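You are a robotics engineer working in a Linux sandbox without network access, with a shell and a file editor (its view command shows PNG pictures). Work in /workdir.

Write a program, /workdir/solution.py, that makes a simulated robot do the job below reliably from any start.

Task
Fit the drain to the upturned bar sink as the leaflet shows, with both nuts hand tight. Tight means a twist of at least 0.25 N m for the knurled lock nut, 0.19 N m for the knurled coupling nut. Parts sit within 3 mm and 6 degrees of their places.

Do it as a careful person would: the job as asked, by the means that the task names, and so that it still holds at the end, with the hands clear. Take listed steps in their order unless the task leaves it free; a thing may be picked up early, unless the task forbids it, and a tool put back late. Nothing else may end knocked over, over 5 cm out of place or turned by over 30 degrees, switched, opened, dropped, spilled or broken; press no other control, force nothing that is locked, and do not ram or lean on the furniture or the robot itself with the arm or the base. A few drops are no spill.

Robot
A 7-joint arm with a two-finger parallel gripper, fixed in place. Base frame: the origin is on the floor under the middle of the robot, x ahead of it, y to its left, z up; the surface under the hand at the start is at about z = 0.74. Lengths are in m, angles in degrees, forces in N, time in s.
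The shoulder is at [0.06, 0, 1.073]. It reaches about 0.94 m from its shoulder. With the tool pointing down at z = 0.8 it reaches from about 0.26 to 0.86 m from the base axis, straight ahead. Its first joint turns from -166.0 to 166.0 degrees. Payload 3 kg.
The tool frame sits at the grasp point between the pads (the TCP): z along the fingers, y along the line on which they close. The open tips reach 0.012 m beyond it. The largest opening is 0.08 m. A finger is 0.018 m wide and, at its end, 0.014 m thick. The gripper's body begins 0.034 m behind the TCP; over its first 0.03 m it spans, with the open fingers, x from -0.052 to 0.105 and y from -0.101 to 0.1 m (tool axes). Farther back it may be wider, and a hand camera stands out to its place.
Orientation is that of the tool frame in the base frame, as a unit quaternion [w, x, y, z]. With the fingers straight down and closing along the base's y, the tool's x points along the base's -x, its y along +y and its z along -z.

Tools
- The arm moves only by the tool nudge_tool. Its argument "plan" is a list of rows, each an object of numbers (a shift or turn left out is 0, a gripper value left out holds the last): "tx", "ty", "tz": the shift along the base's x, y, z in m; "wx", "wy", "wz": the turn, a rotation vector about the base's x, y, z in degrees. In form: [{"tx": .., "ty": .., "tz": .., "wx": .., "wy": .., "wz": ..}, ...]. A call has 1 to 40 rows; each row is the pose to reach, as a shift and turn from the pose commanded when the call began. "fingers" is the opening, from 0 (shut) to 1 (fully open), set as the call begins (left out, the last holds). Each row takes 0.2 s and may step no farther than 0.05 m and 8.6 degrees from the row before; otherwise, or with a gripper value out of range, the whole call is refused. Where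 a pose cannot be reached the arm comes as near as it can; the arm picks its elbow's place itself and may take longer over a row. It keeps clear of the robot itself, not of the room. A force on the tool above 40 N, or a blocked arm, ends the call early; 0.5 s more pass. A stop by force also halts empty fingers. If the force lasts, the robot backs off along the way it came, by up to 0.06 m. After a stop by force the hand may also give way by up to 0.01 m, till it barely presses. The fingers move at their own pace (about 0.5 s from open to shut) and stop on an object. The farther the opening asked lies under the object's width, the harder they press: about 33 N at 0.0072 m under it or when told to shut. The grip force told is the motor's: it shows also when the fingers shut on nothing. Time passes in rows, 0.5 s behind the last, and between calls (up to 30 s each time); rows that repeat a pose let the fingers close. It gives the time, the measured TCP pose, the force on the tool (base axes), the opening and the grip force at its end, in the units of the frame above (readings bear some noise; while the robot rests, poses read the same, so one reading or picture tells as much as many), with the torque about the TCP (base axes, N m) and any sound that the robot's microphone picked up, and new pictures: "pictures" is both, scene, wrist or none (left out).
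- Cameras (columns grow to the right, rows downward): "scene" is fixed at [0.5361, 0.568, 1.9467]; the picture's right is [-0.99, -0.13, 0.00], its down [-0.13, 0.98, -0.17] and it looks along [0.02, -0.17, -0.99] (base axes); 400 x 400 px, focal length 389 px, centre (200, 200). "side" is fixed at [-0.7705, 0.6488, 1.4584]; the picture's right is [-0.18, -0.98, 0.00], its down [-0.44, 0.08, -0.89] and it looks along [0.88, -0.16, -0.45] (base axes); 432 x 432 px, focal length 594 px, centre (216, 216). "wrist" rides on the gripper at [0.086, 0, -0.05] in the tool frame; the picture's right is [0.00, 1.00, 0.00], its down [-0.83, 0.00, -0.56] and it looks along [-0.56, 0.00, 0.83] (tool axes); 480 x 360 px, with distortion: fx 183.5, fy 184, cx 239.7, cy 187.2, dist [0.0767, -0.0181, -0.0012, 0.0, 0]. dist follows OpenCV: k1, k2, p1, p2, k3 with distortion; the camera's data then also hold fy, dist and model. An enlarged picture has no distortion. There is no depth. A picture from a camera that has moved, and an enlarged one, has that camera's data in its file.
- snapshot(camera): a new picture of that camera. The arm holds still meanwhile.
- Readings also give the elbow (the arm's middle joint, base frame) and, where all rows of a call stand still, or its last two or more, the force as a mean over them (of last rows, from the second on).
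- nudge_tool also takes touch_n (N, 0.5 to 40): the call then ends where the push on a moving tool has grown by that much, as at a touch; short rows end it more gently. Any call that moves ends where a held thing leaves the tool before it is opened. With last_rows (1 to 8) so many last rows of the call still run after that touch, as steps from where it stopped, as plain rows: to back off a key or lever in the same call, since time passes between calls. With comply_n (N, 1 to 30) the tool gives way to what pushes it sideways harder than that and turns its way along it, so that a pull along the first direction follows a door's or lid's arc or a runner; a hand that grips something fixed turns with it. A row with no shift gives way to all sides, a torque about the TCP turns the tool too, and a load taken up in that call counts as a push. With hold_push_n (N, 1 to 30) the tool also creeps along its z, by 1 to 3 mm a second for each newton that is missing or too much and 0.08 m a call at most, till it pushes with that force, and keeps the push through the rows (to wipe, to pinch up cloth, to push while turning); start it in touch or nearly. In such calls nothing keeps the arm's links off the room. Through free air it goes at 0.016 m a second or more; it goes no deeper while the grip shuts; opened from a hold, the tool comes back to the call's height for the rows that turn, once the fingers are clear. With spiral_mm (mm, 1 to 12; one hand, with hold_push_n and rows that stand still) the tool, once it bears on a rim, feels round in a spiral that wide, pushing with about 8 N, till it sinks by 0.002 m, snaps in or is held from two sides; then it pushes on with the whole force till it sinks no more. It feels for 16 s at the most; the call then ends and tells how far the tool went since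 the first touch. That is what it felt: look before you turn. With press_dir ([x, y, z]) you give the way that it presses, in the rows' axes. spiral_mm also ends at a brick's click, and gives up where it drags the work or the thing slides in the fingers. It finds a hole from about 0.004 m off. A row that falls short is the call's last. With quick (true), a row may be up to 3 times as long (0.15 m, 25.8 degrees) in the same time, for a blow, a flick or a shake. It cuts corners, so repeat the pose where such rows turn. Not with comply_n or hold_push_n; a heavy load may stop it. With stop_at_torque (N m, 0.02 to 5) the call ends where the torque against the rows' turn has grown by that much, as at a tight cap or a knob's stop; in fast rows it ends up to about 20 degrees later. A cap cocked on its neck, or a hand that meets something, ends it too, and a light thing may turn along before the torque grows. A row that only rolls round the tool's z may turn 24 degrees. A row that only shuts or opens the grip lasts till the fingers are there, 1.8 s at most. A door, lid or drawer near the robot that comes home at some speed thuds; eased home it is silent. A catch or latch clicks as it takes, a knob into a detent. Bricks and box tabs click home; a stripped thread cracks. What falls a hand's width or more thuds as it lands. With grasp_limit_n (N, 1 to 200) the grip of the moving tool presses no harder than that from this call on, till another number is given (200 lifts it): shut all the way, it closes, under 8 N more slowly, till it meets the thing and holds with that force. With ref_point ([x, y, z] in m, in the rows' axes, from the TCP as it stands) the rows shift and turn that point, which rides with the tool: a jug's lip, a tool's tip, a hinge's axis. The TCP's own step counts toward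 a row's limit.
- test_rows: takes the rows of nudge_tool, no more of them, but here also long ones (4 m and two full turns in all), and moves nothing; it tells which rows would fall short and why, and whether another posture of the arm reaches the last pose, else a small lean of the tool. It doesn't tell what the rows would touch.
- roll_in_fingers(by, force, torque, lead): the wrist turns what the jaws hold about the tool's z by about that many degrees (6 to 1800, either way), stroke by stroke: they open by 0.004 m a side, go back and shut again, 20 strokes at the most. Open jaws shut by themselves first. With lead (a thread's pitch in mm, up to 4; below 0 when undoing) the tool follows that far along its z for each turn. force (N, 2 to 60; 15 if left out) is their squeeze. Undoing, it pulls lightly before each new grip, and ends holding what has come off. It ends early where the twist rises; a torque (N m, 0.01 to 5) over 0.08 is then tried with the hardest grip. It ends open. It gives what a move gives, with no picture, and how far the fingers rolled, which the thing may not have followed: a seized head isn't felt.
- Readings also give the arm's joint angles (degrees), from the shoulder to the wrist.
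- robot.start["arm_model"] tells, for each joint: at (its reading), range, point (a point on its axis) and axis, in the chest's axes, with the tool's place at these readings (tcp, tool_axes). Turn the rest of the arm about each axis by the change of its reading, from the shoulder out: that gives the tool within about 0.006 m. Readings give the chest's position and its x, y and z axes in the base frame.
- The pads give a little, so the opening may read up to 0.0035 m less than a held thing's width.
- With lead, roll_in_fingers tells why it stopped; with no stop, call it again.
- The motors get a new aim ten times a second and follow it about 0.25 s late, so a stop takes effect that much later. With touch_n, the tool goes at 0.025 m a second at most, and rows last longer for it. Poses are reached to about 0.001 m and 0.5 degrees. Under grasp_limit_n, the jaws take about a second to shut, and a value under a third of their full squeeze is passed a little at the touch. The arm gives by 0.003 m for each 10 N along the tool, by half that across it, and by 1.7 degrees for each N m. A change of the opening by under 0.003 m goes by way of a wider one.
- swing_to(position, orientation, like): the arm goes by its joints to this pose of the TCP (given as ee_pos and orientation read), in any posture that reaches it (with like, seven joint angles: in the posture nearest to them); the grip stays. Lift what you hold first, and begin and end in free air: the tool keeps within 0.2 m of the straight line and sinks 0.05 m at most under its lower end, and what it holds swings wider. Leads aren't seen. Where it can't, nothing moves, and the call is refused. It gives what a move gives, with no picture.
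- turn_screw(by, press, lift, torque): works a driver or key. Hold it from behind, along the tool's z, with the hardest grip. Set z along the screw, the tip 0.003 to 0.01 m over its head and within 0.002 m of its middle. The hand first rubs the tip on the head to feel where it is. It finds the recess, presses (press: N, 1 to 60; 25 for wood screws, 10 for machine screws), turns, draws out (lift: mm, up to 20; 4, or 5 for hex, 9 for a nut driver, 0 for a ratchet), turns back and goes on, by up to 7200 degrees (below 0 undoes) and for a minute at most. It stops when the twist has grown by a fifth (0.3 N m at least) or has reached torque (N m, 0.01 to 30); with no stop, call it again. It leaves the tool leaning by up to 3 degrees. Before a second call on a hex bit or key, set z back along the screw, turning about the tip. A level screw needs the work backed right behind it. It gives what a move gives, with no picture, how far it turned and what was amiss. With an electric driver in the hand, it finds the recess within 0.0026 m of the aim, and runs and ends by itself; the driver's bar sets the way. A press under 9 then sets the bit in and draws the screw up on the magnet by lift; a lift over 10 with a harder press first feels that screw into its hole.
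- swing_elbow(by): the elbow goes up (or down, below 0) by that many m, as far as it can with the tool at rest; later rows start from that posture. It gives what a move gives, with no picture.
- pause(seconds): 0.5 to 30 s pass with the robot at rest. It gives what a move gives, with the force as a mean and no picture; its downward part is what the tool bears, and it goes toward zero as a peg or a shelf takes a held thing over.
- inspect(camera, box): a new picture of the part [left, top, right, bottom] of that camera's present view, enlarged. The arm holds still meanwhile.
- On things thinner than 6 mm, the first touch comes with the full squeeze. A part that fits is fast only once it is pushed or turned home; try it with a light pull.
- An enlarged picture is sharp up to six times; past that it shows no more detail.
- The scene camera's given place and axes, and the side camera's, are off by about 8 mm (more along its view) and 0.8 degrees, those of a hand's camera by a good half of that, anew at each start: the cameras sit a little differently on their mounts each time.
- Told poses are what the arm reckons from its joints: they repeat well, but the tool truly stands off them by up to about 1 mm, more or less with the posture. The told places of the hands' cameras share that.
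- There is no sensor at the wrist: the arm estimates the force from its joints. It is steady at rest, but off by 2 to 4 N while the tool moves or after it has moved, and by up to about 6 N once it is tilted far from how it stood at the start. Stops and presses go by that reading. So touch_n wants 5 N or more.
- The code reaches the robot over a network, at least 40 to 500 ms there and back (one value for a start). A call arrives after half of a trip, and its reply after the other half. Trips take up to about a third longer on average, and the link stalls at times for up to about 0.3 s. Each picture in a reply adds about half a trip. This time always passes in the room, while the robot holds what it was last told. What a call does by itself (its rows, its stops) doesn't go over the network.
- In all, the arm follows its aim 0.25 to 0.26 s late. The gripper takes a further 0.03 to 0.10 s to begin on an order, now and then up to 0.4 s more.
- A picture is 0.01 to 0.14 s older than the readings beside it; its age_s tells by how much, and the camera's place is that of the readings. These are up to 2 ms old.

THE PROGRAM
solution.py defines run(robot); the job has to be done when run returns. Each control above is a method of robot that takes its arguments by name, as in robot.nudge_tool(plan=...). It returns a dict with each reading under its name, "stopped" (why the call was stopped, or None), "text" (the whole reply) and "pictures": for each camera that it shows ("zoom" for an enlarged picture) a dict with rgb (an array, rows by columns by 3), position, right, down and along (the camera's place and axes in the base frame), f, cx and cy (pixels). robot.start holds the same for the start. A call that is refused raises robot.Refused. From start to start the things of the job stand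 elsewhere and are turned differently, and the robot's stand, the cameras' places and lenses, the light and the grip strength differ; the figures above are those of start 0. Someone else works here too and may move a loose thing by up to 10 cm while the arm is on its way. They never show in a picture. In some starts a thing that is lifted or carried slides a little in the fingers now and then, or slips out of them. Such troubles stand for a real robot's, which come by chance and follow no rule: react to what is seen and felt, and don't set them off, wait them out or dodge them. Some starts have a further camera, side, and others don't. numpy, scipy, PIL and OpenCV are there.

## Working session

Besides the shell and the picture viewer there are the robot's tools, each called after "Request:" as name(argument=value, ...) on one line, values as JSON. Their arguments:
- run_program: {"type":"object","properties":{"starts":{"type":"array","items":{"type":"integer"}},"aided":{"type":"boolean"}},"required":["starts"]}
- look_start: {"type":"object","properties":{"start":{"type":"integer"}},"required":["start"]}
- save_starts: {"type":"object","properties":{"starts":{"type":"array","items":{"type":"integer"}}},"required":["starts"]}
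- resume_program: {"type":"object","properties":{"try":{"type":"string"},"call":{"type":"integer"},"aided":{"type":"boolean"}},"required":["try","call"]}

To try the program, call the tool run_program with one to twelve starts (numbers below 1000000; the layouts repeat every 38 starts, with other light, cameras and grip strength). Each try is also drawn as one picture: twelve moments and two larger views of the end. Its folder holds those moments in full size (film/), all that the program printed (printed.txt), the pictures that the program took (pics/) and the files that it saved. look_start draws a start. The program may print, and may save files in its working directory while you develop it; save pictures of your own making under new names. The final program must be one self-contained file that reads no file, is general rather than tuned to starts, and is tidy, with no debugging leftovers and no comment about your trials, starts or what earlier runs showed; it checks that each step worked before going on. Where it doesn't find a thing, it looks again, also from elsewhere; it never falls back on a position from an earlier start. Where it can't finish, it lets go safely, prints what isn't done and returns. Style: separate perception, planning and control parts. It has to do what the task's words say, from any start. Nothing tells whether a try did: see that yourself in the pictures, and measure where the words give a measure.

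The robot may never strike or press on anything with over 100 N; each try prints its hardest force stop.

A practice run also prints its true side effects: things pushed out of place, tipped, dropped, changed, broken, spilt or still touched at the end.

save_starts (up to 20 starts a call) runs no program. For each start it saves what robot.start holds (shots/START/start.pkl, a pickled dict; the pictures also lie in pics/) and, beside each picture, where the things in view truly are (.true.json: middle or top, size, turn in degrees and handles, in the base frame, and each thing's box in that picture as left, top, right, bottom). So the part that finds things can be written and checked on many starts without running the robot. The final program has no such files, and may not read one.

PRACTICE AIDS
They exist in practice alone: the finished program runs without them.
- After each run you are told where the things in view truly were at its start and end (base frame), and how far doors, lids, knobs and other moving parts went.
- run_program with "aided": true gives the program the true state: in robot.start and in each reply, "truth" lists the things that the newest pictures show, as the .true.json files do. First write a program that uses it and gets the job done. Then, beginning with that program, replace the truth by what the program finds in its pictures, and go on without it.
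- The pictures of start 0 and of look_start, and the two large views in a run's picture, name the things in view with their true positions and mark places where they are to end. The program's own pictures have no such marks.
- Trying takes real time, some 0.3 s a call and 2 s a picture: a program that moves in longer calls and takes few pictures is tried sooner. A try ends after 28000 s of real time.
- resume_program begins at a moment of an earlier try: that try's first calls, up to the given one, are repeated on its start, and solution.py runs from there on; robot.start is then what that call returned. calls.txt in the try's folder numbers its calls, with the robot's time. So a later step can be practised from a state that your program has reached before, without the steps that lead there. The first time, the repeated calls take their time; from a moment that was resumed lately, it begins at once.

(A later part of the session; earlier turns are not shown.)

Request:
run_program(starts=[38,39,40,44,45,46,50,52,53,54,57,58], aided=false)

```text
start 38: the program ran to its end; ended at 999 s after 513 calls; force stops 0; side effects: none; picture: runs/037_start38/film.png
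truly, at the start (base frame, m): rubber gasket middle [0.237, 0.619, 0.759], turned -45.0 degrees; fibre friction ring middle [0.173, 0.711, 0.758], turned -45.0 degrees; pressure ring middle [0.354, 0.645, 0.753], turned -140.0 degrees; flanged washer middle [0.612, 0.3, 0.758], turned -147.0 degrees; chrome tailpiece middle [0.523, 0.303, 0.794], turned -41.0 degrees; knurled lock nut middle [0.317, 0.772, 0.755], turned -99.0 degrees; knurled coupling nut middle [0.768, 0.354, 0.757], turned -105.0 degrees; bar sink middle [0.463, 0.491, 0.828], turned -45.0 degrees; drain job board middle [0.456, 0.484, 0.749], turned -45.0 degrees
truly, at the end (base frame, m): rubber gasket middle [0.456, 0.492, 0.861], turned -74.0 degrees; fibre friction ring middle [0.457, 0.49, 0.863], turned -87.0 degrees; pressure ring middle [0.457, 0.491, 0.869], turned -48.0 degrees; chrome tailpiece middle [0.457, 0.491, 0.954], turned -42.0 degrees; knurled lock nut middle [0.457, 0.491, 0.88], turned -141.0 degrees; knurled coupling nut middle [0.457, 0.491, 0.907], turned 95.0 degrees; bar sink middle [0.457, 0.491, 0.828], turned -49.0 degrees; drain job board middle [0.456, 0.484, 0.749], turned -45.0 degrees
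[118] The rubber gasket is in its place.
[154] The fibre friction ring: it slipped out of the fingers.
[245] The fibre friction ring is in its place.
[294] The pressure ring is in its place.
[340] The knurled lock nut is in its place.
[546] The knurled lock nut is tight: it took 0.63 N m.
[597] The flanged washer is in its place.
[640] The chrome tailpiece is in its place.
[688] The knurled coupling nut is in its place.
[997] The knurled coupling nut is tight: it took 0.79 N m.

start 39: the program ran to its end; ended at 1179 s after 591 calls; force stops 0; side effects: none; picture: runs/037_start39/film.png
truly, at the start (base frame, m): rubber gasket middle [0.237, 0.689, 0.759], turned -45.0 degrees; fibre friction ring middle [0.173, 0.781, 0.758], turned -45.0 degrees; pressure ring middle [0.429, 0.803, 0.753], turned 38.0 degrees; flanged washer middle [0.585, 0.426, 0.758], turned 103.0 degrees; chrome tailpiece middle [0.531, 0.37, 0.794], turned -149.0 degrees; knurled lock nut middle [0.086, 0.805, 0.755], turned 41.0 degrees; knurled coupling nut middle [0.672, 0.361, 0.757], turned -164.0 degrees; bar sink middle [0.463, 0.562, 0.828], turned -45.0 degrees
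truly, at the end (base frame, m): rubber gasket middle [0.46, 0.56, 0.861], turned -61.0 degrees; fibre friction ring middle [0.461, 0.56, 0.863], turned -61.0 degrees; pressure ring middle [0.461, 0.56, 0.869], turned -77.0 degrees; flanged washer middle [0.46, 0.561, 0.908], turned 133.0 degrees; chrome tailpiece middle [0.461, 0.561, 0.954], turned -153.0 degrees; knurled lock nut middle [0.46, 0.561, 0.88], turned -27.0 degrees; knurled coupling nut middle [0.46, 0.561, 0.907], turned 39.0 degrees; bar sink middle [0.46, 0.561, 0.828], turned -46.0 degrees; drain job board middle [0.456, 0.555, 0.749], turned -45.0 degrees
[138] The rubber gasket is in its place.
[188] The fibre friction ring is in its place.
[282] The pressure ring is in its place.
[314] The knurled lock nut: it slipped out of the fingers.
[423] The knurled lock nut is in its place.
[638] The knurled lock nut is tight: it took 0.66 N m.
[691] The flanged washer is in its place.
[761] The chrome tailpiece is in its place.
[791] The knurled coupling nut: it slipped out of the fingers.
[863] The knurled coupling nut is in its place.
[1177] The knurled coupling nut is tight: it took 0.79 N m.

start 40: the program ran to its end; ended at 893 s after 478 calls; force stops 0; side effects: none; picture: runs/037_start40/film.png
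truly, at the start (base frame, m): rubber gasket middle [0.237, 0.619, 0.759], turned -45.0 degrees; fibre friction ring middle [0.173, 0.711, 0.758], turned -45.0 degrees; pressure ring middle [0.344, 0.661, 0.753], turned 138.0 degrees; flanged washer middle [0.769, 0.231, 0.758], turned 88.0 degrees; chrome tailpiece middle [0.621, 0.148, 0.794], turned 93.0 degrees; knurled lock nut middle [0.294, 0.791, 0.755], turned -71.0 degrees; knurled coupling nut middle [0.682, 0.442, 0.757], turned -70.0 degrees
truly, at the end (base frame, m): rubber gasket middle [0.46, 0.49, 0.861], turned -71.0 degrees; fibre friction ring middle [0.46, 0.49, 0.863], turned -66.0 degrees; pressure ring middle [0.459, 0.49, 0.869], turned -140.0 degrees; flanged washer middle [0.46, 0.491, 0.908], turned 117.0 degrees; chrome tailpiece middle [0.459, 0.49, 0.954], turned 127.0 degrees; knurled lock nut middle [0.46, 0.491, 0.88], turned -116.0 degrees; knurled coupling nut middle [0.46, 0.491, 0.907], turned 152.0 degrees; bar sink middle [0.46, 0.491, 0.828], turned -48.0 degrees; drain job board middle [0.456, 0.484, 0.749], turned -45.0 degrees; drain leaflet middle [0.84, 0.536, 0.873], turned -50.0 degrees
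[105] The rubber gasket is in its place.
[155] The fibre friction ring is in its place.
[203] The pressure ring is in its place.
[248] The knurled lock nut is in its place.
[446] The knurled lock nut is tight: it took 0.84 N m.
[504] The flanged washer is in its place.
[548] The chrome tailpiece is in its place.
[592] The knurled coupling nut is in its place.
[891] The knurled coupling nut is tight: it took 1.07 N m.

start 44: the program ran to its end; ended at 944 s after 539 calls; force stops 0; side effects: none; picture: runs/037_start44/film.png
truly, at the start (base frame, m): rubber gasket middle [0.272, 0.513, 0.759], turned -45.0 degrees; fibre friction ring middle [0.209, 0.605, 0.758], turned -45.0 degrees; pressure ring middle [0.355, 0.728, 0.753], turned 35.0 degrees; flanged washer middle [0.665, 0.088, 0.758], turned -95.0 degrees; chrome tailpiece middle [0.684, 0.272, 0.794], turned 114.0 degrees; knurled lock nut middle [0.414, 0.605, 0.755], turned -99.0 degrees; knurled coupling nut middle [0.74, 0.208, 0.757], turned -61.0 degrees
truly, at the end (base frame, m): rubber gasket middle [0.497, 0.387, 0.861], turned -70.0 degrees; fibre friction ring middle [0.498, 0.387, 0.863], turned -70.0 degrees; pressure ring middle [0.498, 0.386, 0.869], turned 2.0 degrees; flanged washer middle [0.497, 0.386, 0.908], turned -62.0 degrees; chrome tailpiece middle [0.498, 0.385, 0.954], turned 161.0 degrees; knurled lock nut middle [0.498, 0.386, 0.88], turned -136.0 degrees; knurled coupling nut middle [0.498, 0.386, 0.907], turned 146.0 degrees; bar sink middle [0.498, 0.386, 0.828], turned -46.0 degrees; drain job board middle [0.491, 0.378, 0.749], turned -45.0 degrees
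[111] The rubber gasket is in its place.
[163] The fibre friction ring is in its place.
[210] The pressure ring is in its place.
[253] The knurled lock nut is in its place.
[499] The knurled lock nut is tight: it took 0.61 N m.
[549] The flanged washer is in its place.
[604] The chrome tailpiece is in its place.
[653] The knurled coupling nut is in its place.
[941] The knurled coupling nut is tight: it took 0.80 N m.

start 45: the program ran to its end; ended at 1069 s after 512 calls; force stops 0; side effects: none; picture: runs/037_start45/film.png
truly, at the start (base frame, m): rubber gasket middle [0.131, 0.583, 0.759], turned -45.0 degrees; fibre friction ring middle [0.067, 0.675, 0.758], turned -45.0 degrees; pressure ring middle [0.146, 0.812, 0.753], turned 92.0 degrees; flanged washer middle [0.634, 0.159, 0.758], turned 95.0 degrees; chrome tailpiece middle [0.619, 0.413, 0.794], turned 33.0 degrees; knurled lock nut middle [0.257, 0.778, 0.755], turned 138.0 degrees; knurled coupling nut middle [0.491, 0.136, 0.757], turned 162.0 degrees
truly, at the end (base frame, m): rubber gasket middle [0.349, 0.461, 0.861], turned -73.0 degrees; fibre friction ring middle [0.349, 0.461, 0.863], turned -55.0 degrees; pressure ring middle [0.35, 0.461, 0.869], turned 48.0 degrees; flanged washer middle [0.35, 0.461, 0.908], turned 136.0 degrees; chrome tailpiece middle [0.35, 0.461, 0.954], turned 52.0 degrees; knurled lock nut middle [0.349, 0.461, 0.88], turned 96.0 degrees; knurled coupling nut middle [0.349, 0.461, 0.907], turned 20.0 degrees; bar sink middle [0.349, 0.461, 0.828], turned -50.0 degrees; drain job board middle [0.35, 0.449, 0.749], turned -45.0 degrees
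[121] The rubber gasket is in its place.
[177] The fibre friction ring is in its place.
[196] The pressure ring: it is not where it seemed to be.
[268] The pressure ring is in its place.
[319] The knurled lock nut is in its place.
[547] The knurled lock nut is tight: it took 0.79 N m.
[620] The flanged washer is in its place.
[670] The chrome tailpiece is in its place.
[729] The knurled coupling nut is in its place.
[1066] The knurled coupling nut is tight: it took 0.83 N m.

start 46: the program ran to its end; ended at 943 s after 488 calls; force stops 0; side effects: none; picture: runs/037_start46/film.png
truly, at the start (base frame, m): rubber gasket middle [0.131, 0.513, 0.759], turned -45.0 degrees; fibre friction ring middle [0.067, 0.605, 0.758], turned -45.0 degrees; pressure ring middle [0.183, 0.709, 0.753], turned -39.0 degrees; flanged washer middle [0.447, 0.202, 0.758], turned 111.0 degrees; chrome tailpiece middle [0.641, 0.3, 0.794], turned 169.0 degrees; knurled lock nut middle [0.309, 0.654, 0.755], turned -6.0 degrees; knurled coupling nut middle [0.499, 0.253, 0.757], turned 26.0 degrees; bar sink middle [0.357, 0.385, 0.828], turned -45.0 degrees
truly, at the end (base frame, m): rubber gasket middle [0.354, 0.386, 0.861], turned -74.0 degrees; fibre friction ring middle [0.354, 0.386, 0.863], turned -58.0 degrees; pressure ring middle [0.355, 0.386, 0.869], turned -73.0 degrees; flanged washer middle [0.354, 0.386, 0.908], turned 88.0 degrees; chrome tailpiece middle [0.354, 0.386, 0.954], turned -166.0 degrees; knurled lock nut middle [0.354, 0.386, 0.88], turned -41.0 degrees; knurled coupling nut middle [0.354, 0.386, 0.907], turned 168.0 degrees; bar sink middle [0.354, 0.386, 0.828], turned -48.0 degrees; drain job board middle [0.35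, 0.379, 0.749], turned -45.0 degrees
[116] The rubber gasket is in its place.
[169] The fibre friction ring is in its place.
[218] The pressure ring is in its place.
[265] The knurled lock nut is in its place.
[475] The knurled lock nut is tight: it took 0.65 N m.
[531] The flanged washer is in its place.
[574] The chrome tailpiece is in its place.
[625] The knurled coupling nut is in its place.
[941] The knurled coupling nut is tight: it took 0.54 N m.

start 50: the program ran to its end; ended at 1040 s after 497 calls; force stops 0; side effects: none; picture: runs/037_start50/film.png
truly, at the start (base frame, m): rubber gasket middle [0.166, 0.619, 0.759], turned -45.0 degrees; fibre friction ring middle [0.103, 0.711, 0.758], turned -45.0 degrees; pressure ring middle [0.267, 0.75, 0.753], turned -91.0 degrees; flanged washer middle [0.516, 0.325, 0.758], turned 177.0 degrees; chrome tailpiece middle [0.551, 0.172, 0.794], turned -144.0 degrees; knurled lock nut middle [0.187, 0.817, 0.755], turned 123.0 degrees; knurled coupling nut middle [0.616, 0.267, 0.757], turned 61.0 degrees; bar sink middle [0.392, 0.491, 0.828], turned -45.0 degrees; drain job board middle [0.385, 0.484, 0.749], turned -45.0 degrees
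truly, at the end (base frame, m): rubber gasket middle [0.392, 0.489, 0.861], turned -70.0 degrees; fibre friction ring middle [0.392, 0.49, 0.863], turned -50.0 degrees; pressure ring middle [0.393, 0.49, 0.869], turned -116.0 degrees; flanged washer middle [0.392, 0.49, 0.908], turned 152.0 degrees; chrome tailpiece middle [0.392, 0.49, 0.954], turned -108.0 degrees; knurled lock nut middle [0.392, 0.49, 0.88], turned 64.0 degrees; knurled coupling nut middle [0.392, 0.49, 0.907], turned -90.0 degrees; bar sink middle [0.392, 0.49, 0.828], turned -47.0 degrees; drain job board middle [0.385, 0.484, 0.749], turned -45.0 degrees
[116] The rubber gasket is in its place.
[172] The fibre friction ring is in its place.
[226] The pressure ring is in its place.
[243] The knurled lock nut: it is not where it seemed to be.
[339] The knurled lock nut is in its place.
[561] The knurled lock nut is tight: it took 0.45 N m.
[610] The flanged washer is in its place.
[659] The chrome tailpiece is in its place.
[713] The knurled coupling nut is in its place.
[1038] The knurled coupling nut is tight: it took 0.39 N m.

start 52: the program ran to its end; ended at 1050 s after 555 calls; force stops 0; side effects: none; picture: runs/037_start52/film.png
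truly, at the start (base frame, m): rubber gasket middle [0.131, 0.513, 0.759], turned -45.0 degrees; fibre friction ring middle [0.067, 0.605, 0.758], turned -45.0 degrees; pressure ring middle [0.214, 0.543, 0.753], turned 57.0 degrees; flanged washer middle [0.531, 0.161, 0.758], turned -137.0 degrees; chrome tailpiece middle [0.598, 0.062, 0.794], turned -136.0 degrees; knurled lock nut middle [0.139, 0.735, 0.755], turned 19.0 degrees; knurled coupling nut middle [0.532, 0.267, 0.757], turned 22.0 degrees; bar sink middle [0.357, 0.385, 0.828], turned -45.0 degrees
truly, at the end (base frame, m): rubber gasket middle [0.357, 0.382, 0.861], turned -84.0 degrees; fibre friction ring middle [0.357, 0.382, 0.863], turned -59.0 degrees; pressure ring middle [0.358, 0.382, 0.869], turned 132.0 degrees; flanged washer middle [0.358, 0.383, 0.908], turned -119.0 degrees; chrome tailpiece middle [0.357, 0.383, 0.954], turned -91.0 degrees; knurled lock nut middle [0.357, 0.383, 0.88], turned -36.0 degrees; knurled coupling nut middle [0.357, 0.383, 0.907], turned 180.0 degrees; bar sink middle [0.357, 0.383, 0.828], turned -48.0 degrees; drain job board middle [0.35, 0.378, 0.749], turned -45.0 degrees
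[115] The rubber gasket is in its place.
[168] The fibre friction ring is in its place.
[220] The pressure ring is in its place.
[237] The knurled lock nut: it is not where it seemed to be.
[275] The knurled lock nut: it slipped out of the fingers.
[340] The knurled lock nut is in its place.
[565] The knurled lock nut is tight: it took 0.71 N m.
[629] The flanged washer is in its place.
[673] The chrome tailpiece is in its place.
[725] The knurled coupling nut is in its place.
[1047] The knurled coupling nut is tight: it took 0.80 N m.

start 53: the program ran to its end; ended at 1130 s after 566 calls; force stops 0; side effects: none; picture: runs/037_start53/film.png
truly, at the start (base frame, m): rubber gasket middle [0.202, 0.654, 0.759], turned -45.0 degrees; fibre friction ring middle [0.138, 0.746, 0.758], turned -45.0 degrees; pressure ring middle [0.312, 0.756, 0.753], turned 149.0 degrees; flanged washer middle [0.73, 0.265, 0.758], turned -62.0 degrees; chrome tailpiece middle [0.465, 0.262, 0.794], turned 127.0 degrees; knurled lock nut middle [0.216, 0.847, 0.755], turned -163.0 degrees; knurled coupling nut middle [0.597, 0.236, 0.757], turned -64.0 degrees
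truly, at the end (base frame, m): rubber gasket middle [0.428, 0.527, 0.861], turned -66.0 degrees; fibre friction ring middle [0.428, 0.527, 0.863], turned -62.0 degrees; pressure ring middle [0.427, 0.527, 0.869], turned 112.0 degrees; flanged washer middle [0.428, 0.528, 0.908], turned -39.0 degrees; chrome tailpiece middle [0.428, 0.527, 0.954], turned 148.0 degrees; knurled lock nut middle [0.427, 0.527, 0.88], turned 120.0 degrees; knurled coupling nut middle [0.427, 0.527, 0.907], turned 148.0 degrees; bar sink middle [0.427, 0.527, 0.828], turned -46.0 degrees; drain job board middle [0.421, 0.52, 0.749], turned -45.0 degrees
[112] The rubber gasket is in its place.
[164] The fibre friction ring is in its place.
[214] The pressure ring is in its place.
[252] The knurled lock nut: it slipped out of the fingers.
[326] The knurled lock nut: it slipped out of the fingers.
[389] The knurled lock nut is in its place.
[597] The knurled lock nut is tight: it took 0.57 N m.
[638] The flanged washer: it slipped out of the fingers.
[734] The flanged washer is in its place.
[776] The chrome tailpiece is in its place.
[829] The knurled coupling nut is in its place.
[1127] The knurled coupling nut is tight: it took 0.49 N m.

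start 54: the program ran to its end; ended at 947 s after 505 calls; force stops 0; side effects: none; picture: runs/037_start54/film.png
truly, at the start (base frame, m): rubber gasket middle [0.166, 0.548, 0.759], turned -45.0 degrees; fibre friction ring middle [0.103, 0.64, 0.758], turned -45.0 degrees; pressure ring middle [0.28, 0.591, 0.753], turned 110.0 degrees; flanged washer middle [0.453, 0.218, 0.758], turned -165.0 degrees; chrome tailpiece middle [0.643, 0.223, 0.794], turned 100.0 degrees; knurled lock nut middle [0.221, 0.739, 0.755], turned 86.0 degrees; knurled coupling nut middle [0.692, 0.167, 0.757], turned 51.0 degrees; bar sink middle [0.392, 0.421, 0.828], turned -45.0 degrees; drain job board middle [0.385, 0.414, 0.749], turned -45.0 degrees
truly, at the end (base frame, m): rubber gasket middle [0.391, 0.42, 0.861], turned -71.0 degrees; fibre friction ring middle [0.392, 0.419, 0.863], turned -52.0 degrees; pressure ring middle [0.391, 0.42, 0.869], turned -166.0 degrees; flanged washer middle [0.391, 0.419, 0.908], turned 159.0 degrees; chrome tailpiece middle [0.392, 0.419, 0.954], turned 130.0 degrees; knurled lock nut middle [0.391, 0.419, 0.88], turned 44.0 degrees; knurled coupling nut middle [0.391, 0.419, 0.907], turned -92.0 degrees; bar sink middle [0.391, 0.419, 0.828], turned -46.0 degrees; drain job board middle [0.385, 0.413, 0.749], turned -45.0 degrees
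[136] The rubber gasket is in its place.
[186] The fibre friction ring is in its place.
[235] The pressure ring is in its place.
[282] The knurled lock nut is in its place.
[485] The knurled lock nut is tight: it took 0.77 N m.
[550] The flanged washer is in its place.
[595] The chrome tailpiece is in its place.
[647] The knurled coupling nut is in its place.
[945] The knurled coupling nut is tight: it took 0.61 N m.

start 57: the program ran to its end; ended at 1030 s after 514 calls; force stops 0; side effects: none; picture: runs/037_start57/film.png
truly, at the start (base frame, m): rubber gasket middle [0.202, 0.583, 0.759], turned -45.0 degrees; fibre friction ring middle [0.138, 0.675, 0.758], turned -45.0 degrees; pressure ring middle [0.168, 0.479, 0.753], turned 153.0 degrees; flanged washer middle [0.71, 0.325, 0.758], turned -91.0 degrees; chrome tailpiece middle [0.69, 0.412, 0.794], turned -108.0 degrees; knurled lock nut middle [0.239, 0.817, 0.755], turned 110.0 degrees; knurled coupling nut middle [0.694, 0.14, 0.757], turned -123.0 degrees
truly, at the end (base frame, m): rubber gasket middle [0.426, 0.454, 0.861], turned -69.0 degrees; fibre friction ring middle [0.427, 0.454, 0.863], turned -68.0 degrees; pressure ring middle [0.426, 0.454, 0.869], turned 120.0 degrees; flanged washer middle [0.426, 0.455, 0.908], turned -68.0 degrees; chrome tailpiece middle [0.427, 0.455, 0.954], turned -91.0 degrees; knurled lock nut middle [0.426, 0.454, 0.88], turned 63.0 degrees; knurled coupling nut middle [0.426, 0.454, 0.907], turned 94.0 degrees; bar sink middle [0.426, 0.454, 0.828], turned -48.0 degrees; drain job board middle [0.421, 0.449, 0.749], turned -45.0 degrees
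[140] The rubber gasket is in its place.
[195] The fibre friction ring is in its place.
[249] The pressure ring is in its place.
[299] The knurled lock nut is in its place.
[530] The knurled lock nut is tight: it took 0.71 N m.
[587] The flanged washer is in its place.
[632] The chrome tailpiece is in its place.
[701] The knurled coupling nut is in its place.
[1027] The knurled coupling nut is tight: it took 1.02 N m.

start 58: the program ran to its end; ended at 1122 s after 485 calls; force stops 0; side effects: none; picture: runs/037_start58/film.png
truly, at the start (base frame, m): rubber gasket middle [0.237, 0.548, 0.759], turned -45.0 degrees; fibre friction ring middle [0.173, 0.64, 0.758], turned -45.0 degrees; pressure ring middle [0.129, 0.539, 0.753], turned -161.0 degrees; flanged washer middle [0.624, 0.261, 0.758], turned -148.0 degrees; chrome tailpiece middle [0.728, 0.241, 0.794], turned -35.0 degrees; knurled lock nut middle [0.303, 0.775, 0.755], turned 46.0 degrees; knurled coupling nut middle [0.512, 0.139, 0.757], turned 8.0 degrees; bar sink middle [0.463, 0.421, 0.828], turned -45.0 degrees; drain job board middle [0.456, 0.414, 0.749], turned -45.0 degrees
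truly, at the end (base frame, m): rubber gasket middle [0.46, 0.423, 0.861], turned -71.0 degrees; fibre friction ring middle [0.46, 0.421, 0.863], turned -69.0 degrees; pressure ring middle [0.46, 0.421, 0.869], turned 156.0 degrees; flanged washer middle [0.459, 0.422, 0.908], turned -97.0 degrees; chrome tailpiece middle [0.46, 0.421, 0.954], turned -10.0 degrees; knurled lock nut middle [0.46, 0.422, 0.88], turned -1.0 degrees; knurled coupling nut middle [0.46, 0.422, 0.907], turned -145.0 degrees; bar sink middle [0.46, 0.422, 0.828], turned -48.0 degrees; drain job board middle [0.456, 0.414, 0.749], turned -45.0 degrees
[153] The rubber gasket is in its place.
[216] The fibre friction ring is in its place.
[277] The pressure ring is in its place.
[334] The knurled lock nut is in its place.
[576] The knurled lock nut is tight: it took 0.70 N m.
[640] The flanged washer is in its place.
[693] The chrome tailpiece is in its place.
[756] The knurled coupling nut is in its place.
[1118] The knurled coupling nut is tight: it took 0.82 N m.
```

```bash
cd /workdir && cp solution.py /tmp/solution_037.py && cp -r src /tmp/src_037 && grep -a -c "leant\|hardest press" runs/037_*/log.txt; grep -a "real time" runs/037_*/log.txt; grep -a "heard" runs/037_*/log.txt | cut -c1-170; grep -a "out of reach" runs/037_*/log.txt | grep -av swing | cut -c1-200 | head -20
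```

```text
runs/037_start38/log.txt:0
runs/037_start39/log.txt:0
runs/037_start40/log.txt:0
runs/037_start44/log.txt:0
runs/037_start45/log.txt:0
runs/037_start46/log.txt:0
runs/037_start50/log.txt:0
runs/037_start52/log.txt:0
runs/037_start53/log.txt:0
runs/037_start54/log.txt:0
runs/037_start57/log.txt:0
runs/037_start58/log.txt:0
runs/037_start38/log.txt:real time 1242.853755235672
runs/037_start39/log.txt:real time 1432.4136097431183
runs/037_start40/log.txt:real time 1101.565416097641
runs/037_start44/log.txt:real time 1238.157570362091
runs/037_start45/log.txt:real time 1299.7279806137085
runs/037_start46/log.txt:real time 1218.8091592788696
runs/037_start50/log.txt:real time 1288.4222254753113
runs/037_start52/log.txt:real time 1303.0174691677094
runs/037_start53/log.txt:real time 1426.0822966098785
runs/037_start54/log.txt:real time 1189.187213897705
runs/037_start57/log.txt:real time 1261.1152539253235
runs/037_start58/log.txt:real time 1259.1836206912994
runs/037_start38/log.txt:   [154] nudge n22  p[348.  611.1 942.1] F[ 5.  -3.8 -0.8] Mz-0.08 g38.3/0.1 j3 6 heard: thud | stopped in row 15: the held thing left the tool; 
runs/037_start53/log.txt:   [252] nudge n30  p[337.  715.8 951. ] F[ 0.8  1.2 -0.2] Mz-0.02 g9.6/0.1 j3 -1 heard: thud | stopped in row 17: the held thing left the tool; 
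runs/037_start53/log.txt:   [638] nudge n24  p[656.1 365.5 953.3] F[-1.3  1.4  0.2] Mz-0.04 g0.0/0.2 j3 -6 heard: thud | stopped in row 12: the held thing left the tool; 
```

```bash
cd /workdir && for s in 38 39 40 44 45 46 50 52 53 54 57 58; do echo -n "$s: "; grep -a "TWIST" runs/037_start$s/log.txt | awk '{printf "%s ", $4}'; echo; done; python3 - <<'E'
import cv2,numpy as np
ims=[]
for s in (38,39,40,44,45,46,50,52,53,54,57,58):
    im=cv2.imread(f'/workdir/runs/037_start{s}/film.png')[600:1000,640:1280]
    im=cv2.resize(im,(426,266),interpolation=cv2.INTER_AREA); cv2.putText(im,str(s),(5,20),0,.7,(0,255,0),2); ims.append(im)
cv2.imwrite('/tmp/m.png',np.vstack([np.hstack(ims[i:i+3]) for i in range(0,12,3)]))
E
```

```text
38: 0.66 0.59 0.73 0.84 
39: 0.58 0.75 0.97 0.61 
40: 0.86 0.81 1.03 1.12 
44: 0.52 0.34 0.64 0.58 0.71 0.90 
45: 0.74 0.84 0.86 0.80 
46: 0.73 0.56 0.00 0.49 0.58 
50: 0.42 0.47 0.42 0.36 
52: 0.70 0.71 0.28 0.25 0.93 0.66 
53: 0.52 0.62 0.04 0.40 0.59 
54: 0.84 0.69 0.59 0.63 
57: 0.07 0.76 0.65 0.96 1.09 
58: 0.74 0.66 0.88 0.76 
```

View /tmp/m.png

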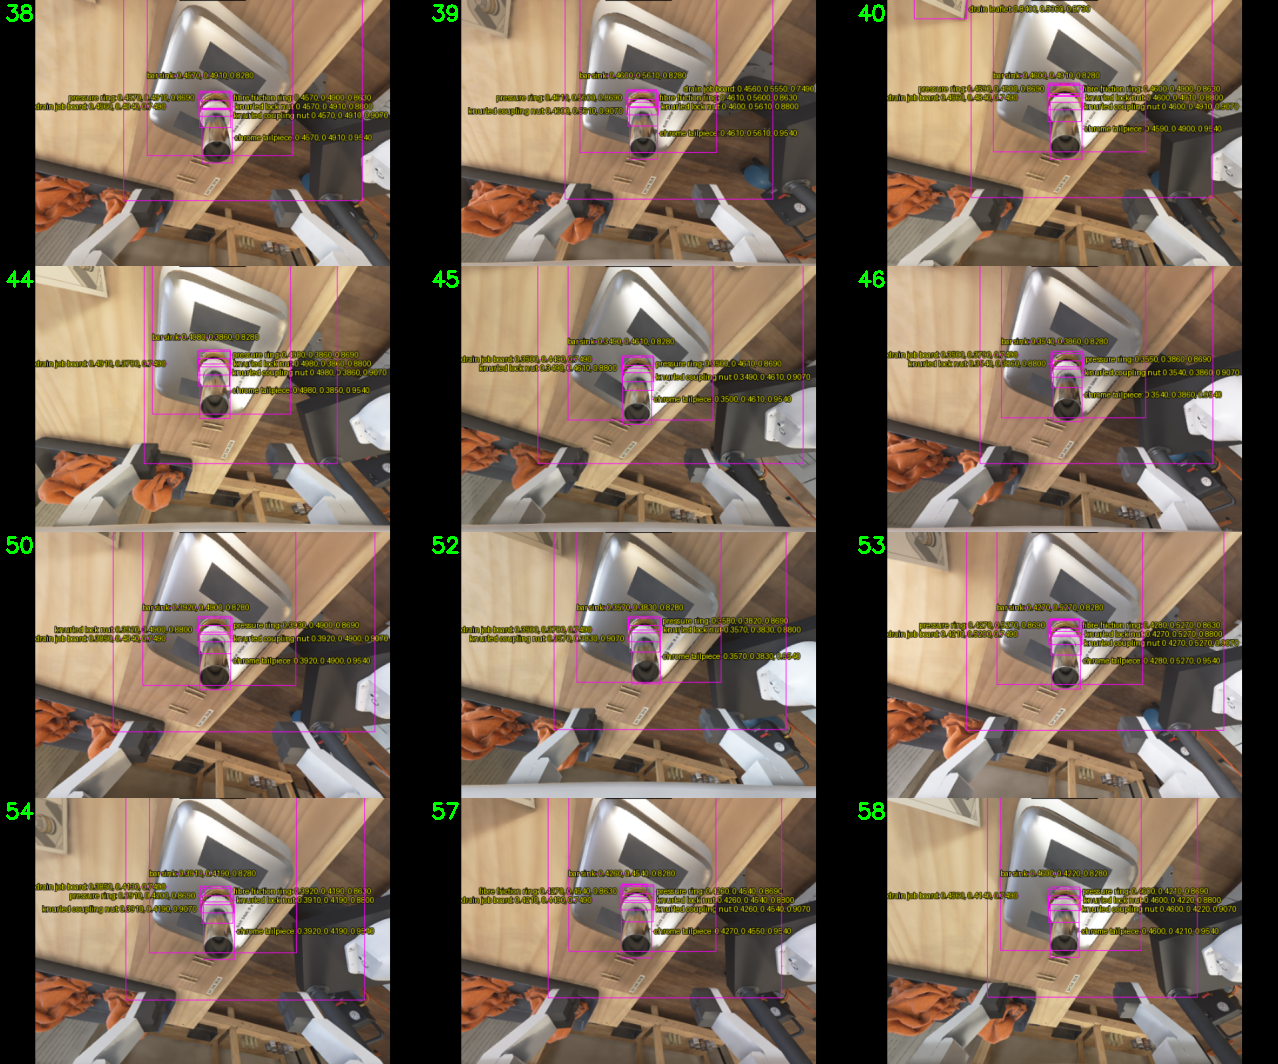

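```bash
cd /workdir && ls && wc -l src/* solution.py && cat dev/build.sh && cat dev/dbg.py
```

```text
dev
pics
runs
shots
solution.py
src
src_ctx2
start0
   363 src/a_shapes.py
   379 src/b_percept.py
   469 src/c_plan.py
   139 src/d_control.py
   597 src/e_job.py
  2044 solution.py
  3991 total
#!/bin/bash
# build.sh [extra files]: solution.py = src/*.py + extras
cd /workdir; cat src/*.py "$@" > solution.py; python3 -c "compile(open('solution.py').read(),'s','exec')"


# ---- debugging harness (development only) ----
import pickle as _pk, time as _time, traceback as _tb
np.set_printoptions(precision=1,suppress=True,linewidth=200)
_STD=('t','ee_pos','orientation','contact_force','moment','finger_gap','gripper_force','joint angles','elbow','chest position','chest axes',"joints allow a turn about the tool's z of",'mean force','stops so far')
_log=open('log.txt','w'); _T={}; _state=dict(t=0,n=0,fitter=None); _print=print
def log(*a): _print(*a,file=_log,flush=True)
def print(*a): _print(f"[{_state['t']:.0f}]",*a); log('>>>',*a)
def _note(r):
    for t in r.get('truth',[]) or []: _T[t['name']]=t
_read=Arm.read
def _r(self,reply): _read(self,reply); self.reply=reply; _state['t']=reply['t']
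Arm.read=_r
_call=Arm.call
def _traced(self,tool,**a):
    try: _call(self,tool,**a)
    finally:
        r=self.reply
        o={k:(round(v,3) if isinstance(v,float) else v) for k,v in a.items() if k not in('plan','position','orientation','like')}
        log(f"   [{r['t']:.0f}] {tool[:5]} n{len(a.get('plan',[]))} {o or ''} p{np.round(self.pose.p*1000,1)} F{np.array(r['contact_force'])} Mz{r['moment'][2]} g{self.gap*1000:.1f}/{r['gripper_force']} j3 {self.joints[2]:.0f}",' | '.join(x[:90] for x in r['text'].split('\n') if x.split(':')[0] not in _STD))
Arm.call=_traced
def show(view,items,tag=''):
    im=view.rgb[...,::-1].copy()
    for shape,pose in items:
        for p in visible_outline(view,shape,pose,2*MM)[1]: cv2.circle(im,tuple(np.round(p*8).astype(int)),5,(0,255,0),-1,cv2.LINE_AA,3)
    _state['n']+=1; cv2.imwrite(f"d{_state['n']:03d}_{tag}.jpg",im); return _state['n']
def _desc(s):
    t=_T.get(s.shape.name); p=s.pose.p
    e='' if t is None else f" err{(p-t['centre']-(0.079*UP if s.shape is SINK else 0))*1000} ttilt {t.get('tilt')}"
    return f"{s.shape.name} fit {s.fit:.2f} col {s.colour:.2f} p{p*1000} tilt {angle_between(s.pose.axis,UP):.1f}{e}"
_depth=[0]
def _wrap(name,many):
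    f=globals()[name]
    def g(view,*a,**k):
        _depth[0]+=1; t=_time.time()
        try: r=f(view,*a,**k)
        finally: _depth[0]-=1
        if _depth[0]==0:
            L=r if many else [r]; who=_tb.extract_stack()[-2].name; who=_tb.extract_stack()[-3].name if who=='look_at' else who.strip('<>')
            n=show(view,[(s.shape,s.pose) for s in L],who)
            log(f"  #{n} {who} {_time.time()-t:.1f}s scale {view.scale(L[0].pose.p)*MM if L else 0:.1f}:",('\n      ' if many else '').join(['']+[_desc(s) for s in L]))
        return r
    globals()[name]=g
for _n,_m in (('examine_both_ways',0),('examine',0),('spot_sink',0),('examine_sink',0)): _wrap(_n,_m)
def _meth(cls,name,fmt):
    f=getattr(cls,name)
    def g(self,*a,**k):
        t=_time.time(); r=f(self,*a,**k); log(f"  {name} {_time.time()-t:.1f}s",fmt(self,r,*a)); return r
    setattr(cls,name,g)
_meth(Planner,'grasp',lambda s,r,*a:f"polar {s.polar(r.pose)*[1000,1,1000,1,1,1]} open {r.opening*1000:.0f} body {s.clearance([r.pose],BODY_POINTS)*1000:.0f}")
_meth(Planner,'placing',lambda s,r,*a:f"polar {s.polar(Pose(s.scene.sink.p,r))[3:]}")
_meth(Fitter,'try_twist',lambda s,r,*a:f"TWIST {r:.2f} yaw {[_T[n]['yaw'] for n in (s.part.name,'bar sink') if n in _T]}")
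_meth(Fitter,'check_hold',lambda s,r,*a:f"held {s.held.p*1000} {s.held.axis*57.3}")
_meth(Fitter,'lower',lambda s,r,*a:f"{r} foot {s.scene.foot(s.part,s.arm.pose@s.held)*1000:.1f}")
_meth(Fitter,'measure_sink',lambda s,r,*a:f"mount {s.eye.mount.p*1000} {rotvec_of(s.eye.mount.R)} sink {s.scene.sink.p*1000}")
_sp=spot_part
def spot_part(view,*a):
    _depth[0]+=1; t=_time.time()
    try: r=_sp(view,*a)
    finally: _depth[0]-=1
    L=[s for s in r if s.score>LEAST_SCORE]
    if L: log(f"  spot {_time.time()-t:.1f}s sc {view.scale(L[0].pose.p)*MM:.1f}",'; '.join(f"{s.shape.name[-8:]} {s.fit:.2f}/{s.colour:.1f} {s.pose.p*1000} T{angle_between(s.pose.axis,UP):.0f}" for s in L))
    return r
Fitter.look_at.__defaults__=(examine,)
_meth(Planner,'setting_up',lambda s,r,*a:f"polar {s.polar(r)*[1000,1,1000,1,1,1]} tilt {tilt(a[1],r@a[2]):.0f}")
_meth(Planner,'shoving',lambda s,r,*a:f"polar {s.polar(r[1])*[1000,1,1000,1,1,1]} slide {(r[-1].p-r[1].p)*1000}")
_meth(Fitter,'scan',lambda s,r,*a:"SCAN "+'; '.join(f"{p.name[-8:]} {x.score:.2f}" for p,x in s.scene.loose.items()))
_study=study
def study(views,part,place):
    t=_time.time(); r=_study(views,part,place); n=[show(v,[(part,r.pose)],'study') for v in views]
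    _pk.dump(dict(views=[(v.rgb,v.camera.p,v.camera.R,v.focal,v.centre) for v in views],part=part.name,place=place,truth=_T.get(part.name)),open(f'study{n[0]:03d}.pkl','wb'))
    log(f"  #{n} STUDY {_time.time()-t:.1f}s at {place*1000} scale {views[0].scale(place)*MM:.1f}",_desc(r)); return r
_nov=novelties
def novelties(before,now,was,points):
    r=_nov(before,now,was,points); _state['n']+=1
    A,B=[sample(v.rgb,v.project(g)) for v,g in((before,was),(now,points))]
    sh=(before.shows(was.reshape(-1,3))&now.shows(points.reshape(-1,3))).reshape(points.shape[:2])
    _pk.dump(dict(A=sample(before.tone,before.project(was)),B=sample(now.tone,now.project(points)),shown=sh,grain=now.edges()[1],points=points.astype('float32'),truth=_T.get(_state['fitter'].part.name)),open(f"nov{_state['n']:03d}.pkl",'wb'))
    cv2.imwrite(f"d{_state['n']:03d}_nov.jpg",np.hstack([A,B*np.where(sh,1,.5)[...,None]])[...,::-1].astype('uint8'))
    log(f"  #{_state['n']} NOV",'; '.join(f"{a*1000:.0f} {p*1000}" for a,p in sorted(r,key=lambda x:-x[0])[:6])); return r
_init=Fitter.__init__
def _i(self,robot): _state['fitter']=self; _init(self,robot)
Fitter.__init__=_i
_run=run
def run(robot):
    _note(robot.start)
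    for tool in ('snapshot','inspect'):
        def wrapf(f):
            def g(**a):
                r=f(**a); _note(r); return r
            return g
        setattr(robot,tool,wrapf(getattr(robot,tool)))
    t=_time.time()
    try: _run(robot)
    except Exception: log(_tb.format_exc()); raise
    finally: log('real time',_time.time()-t)
```

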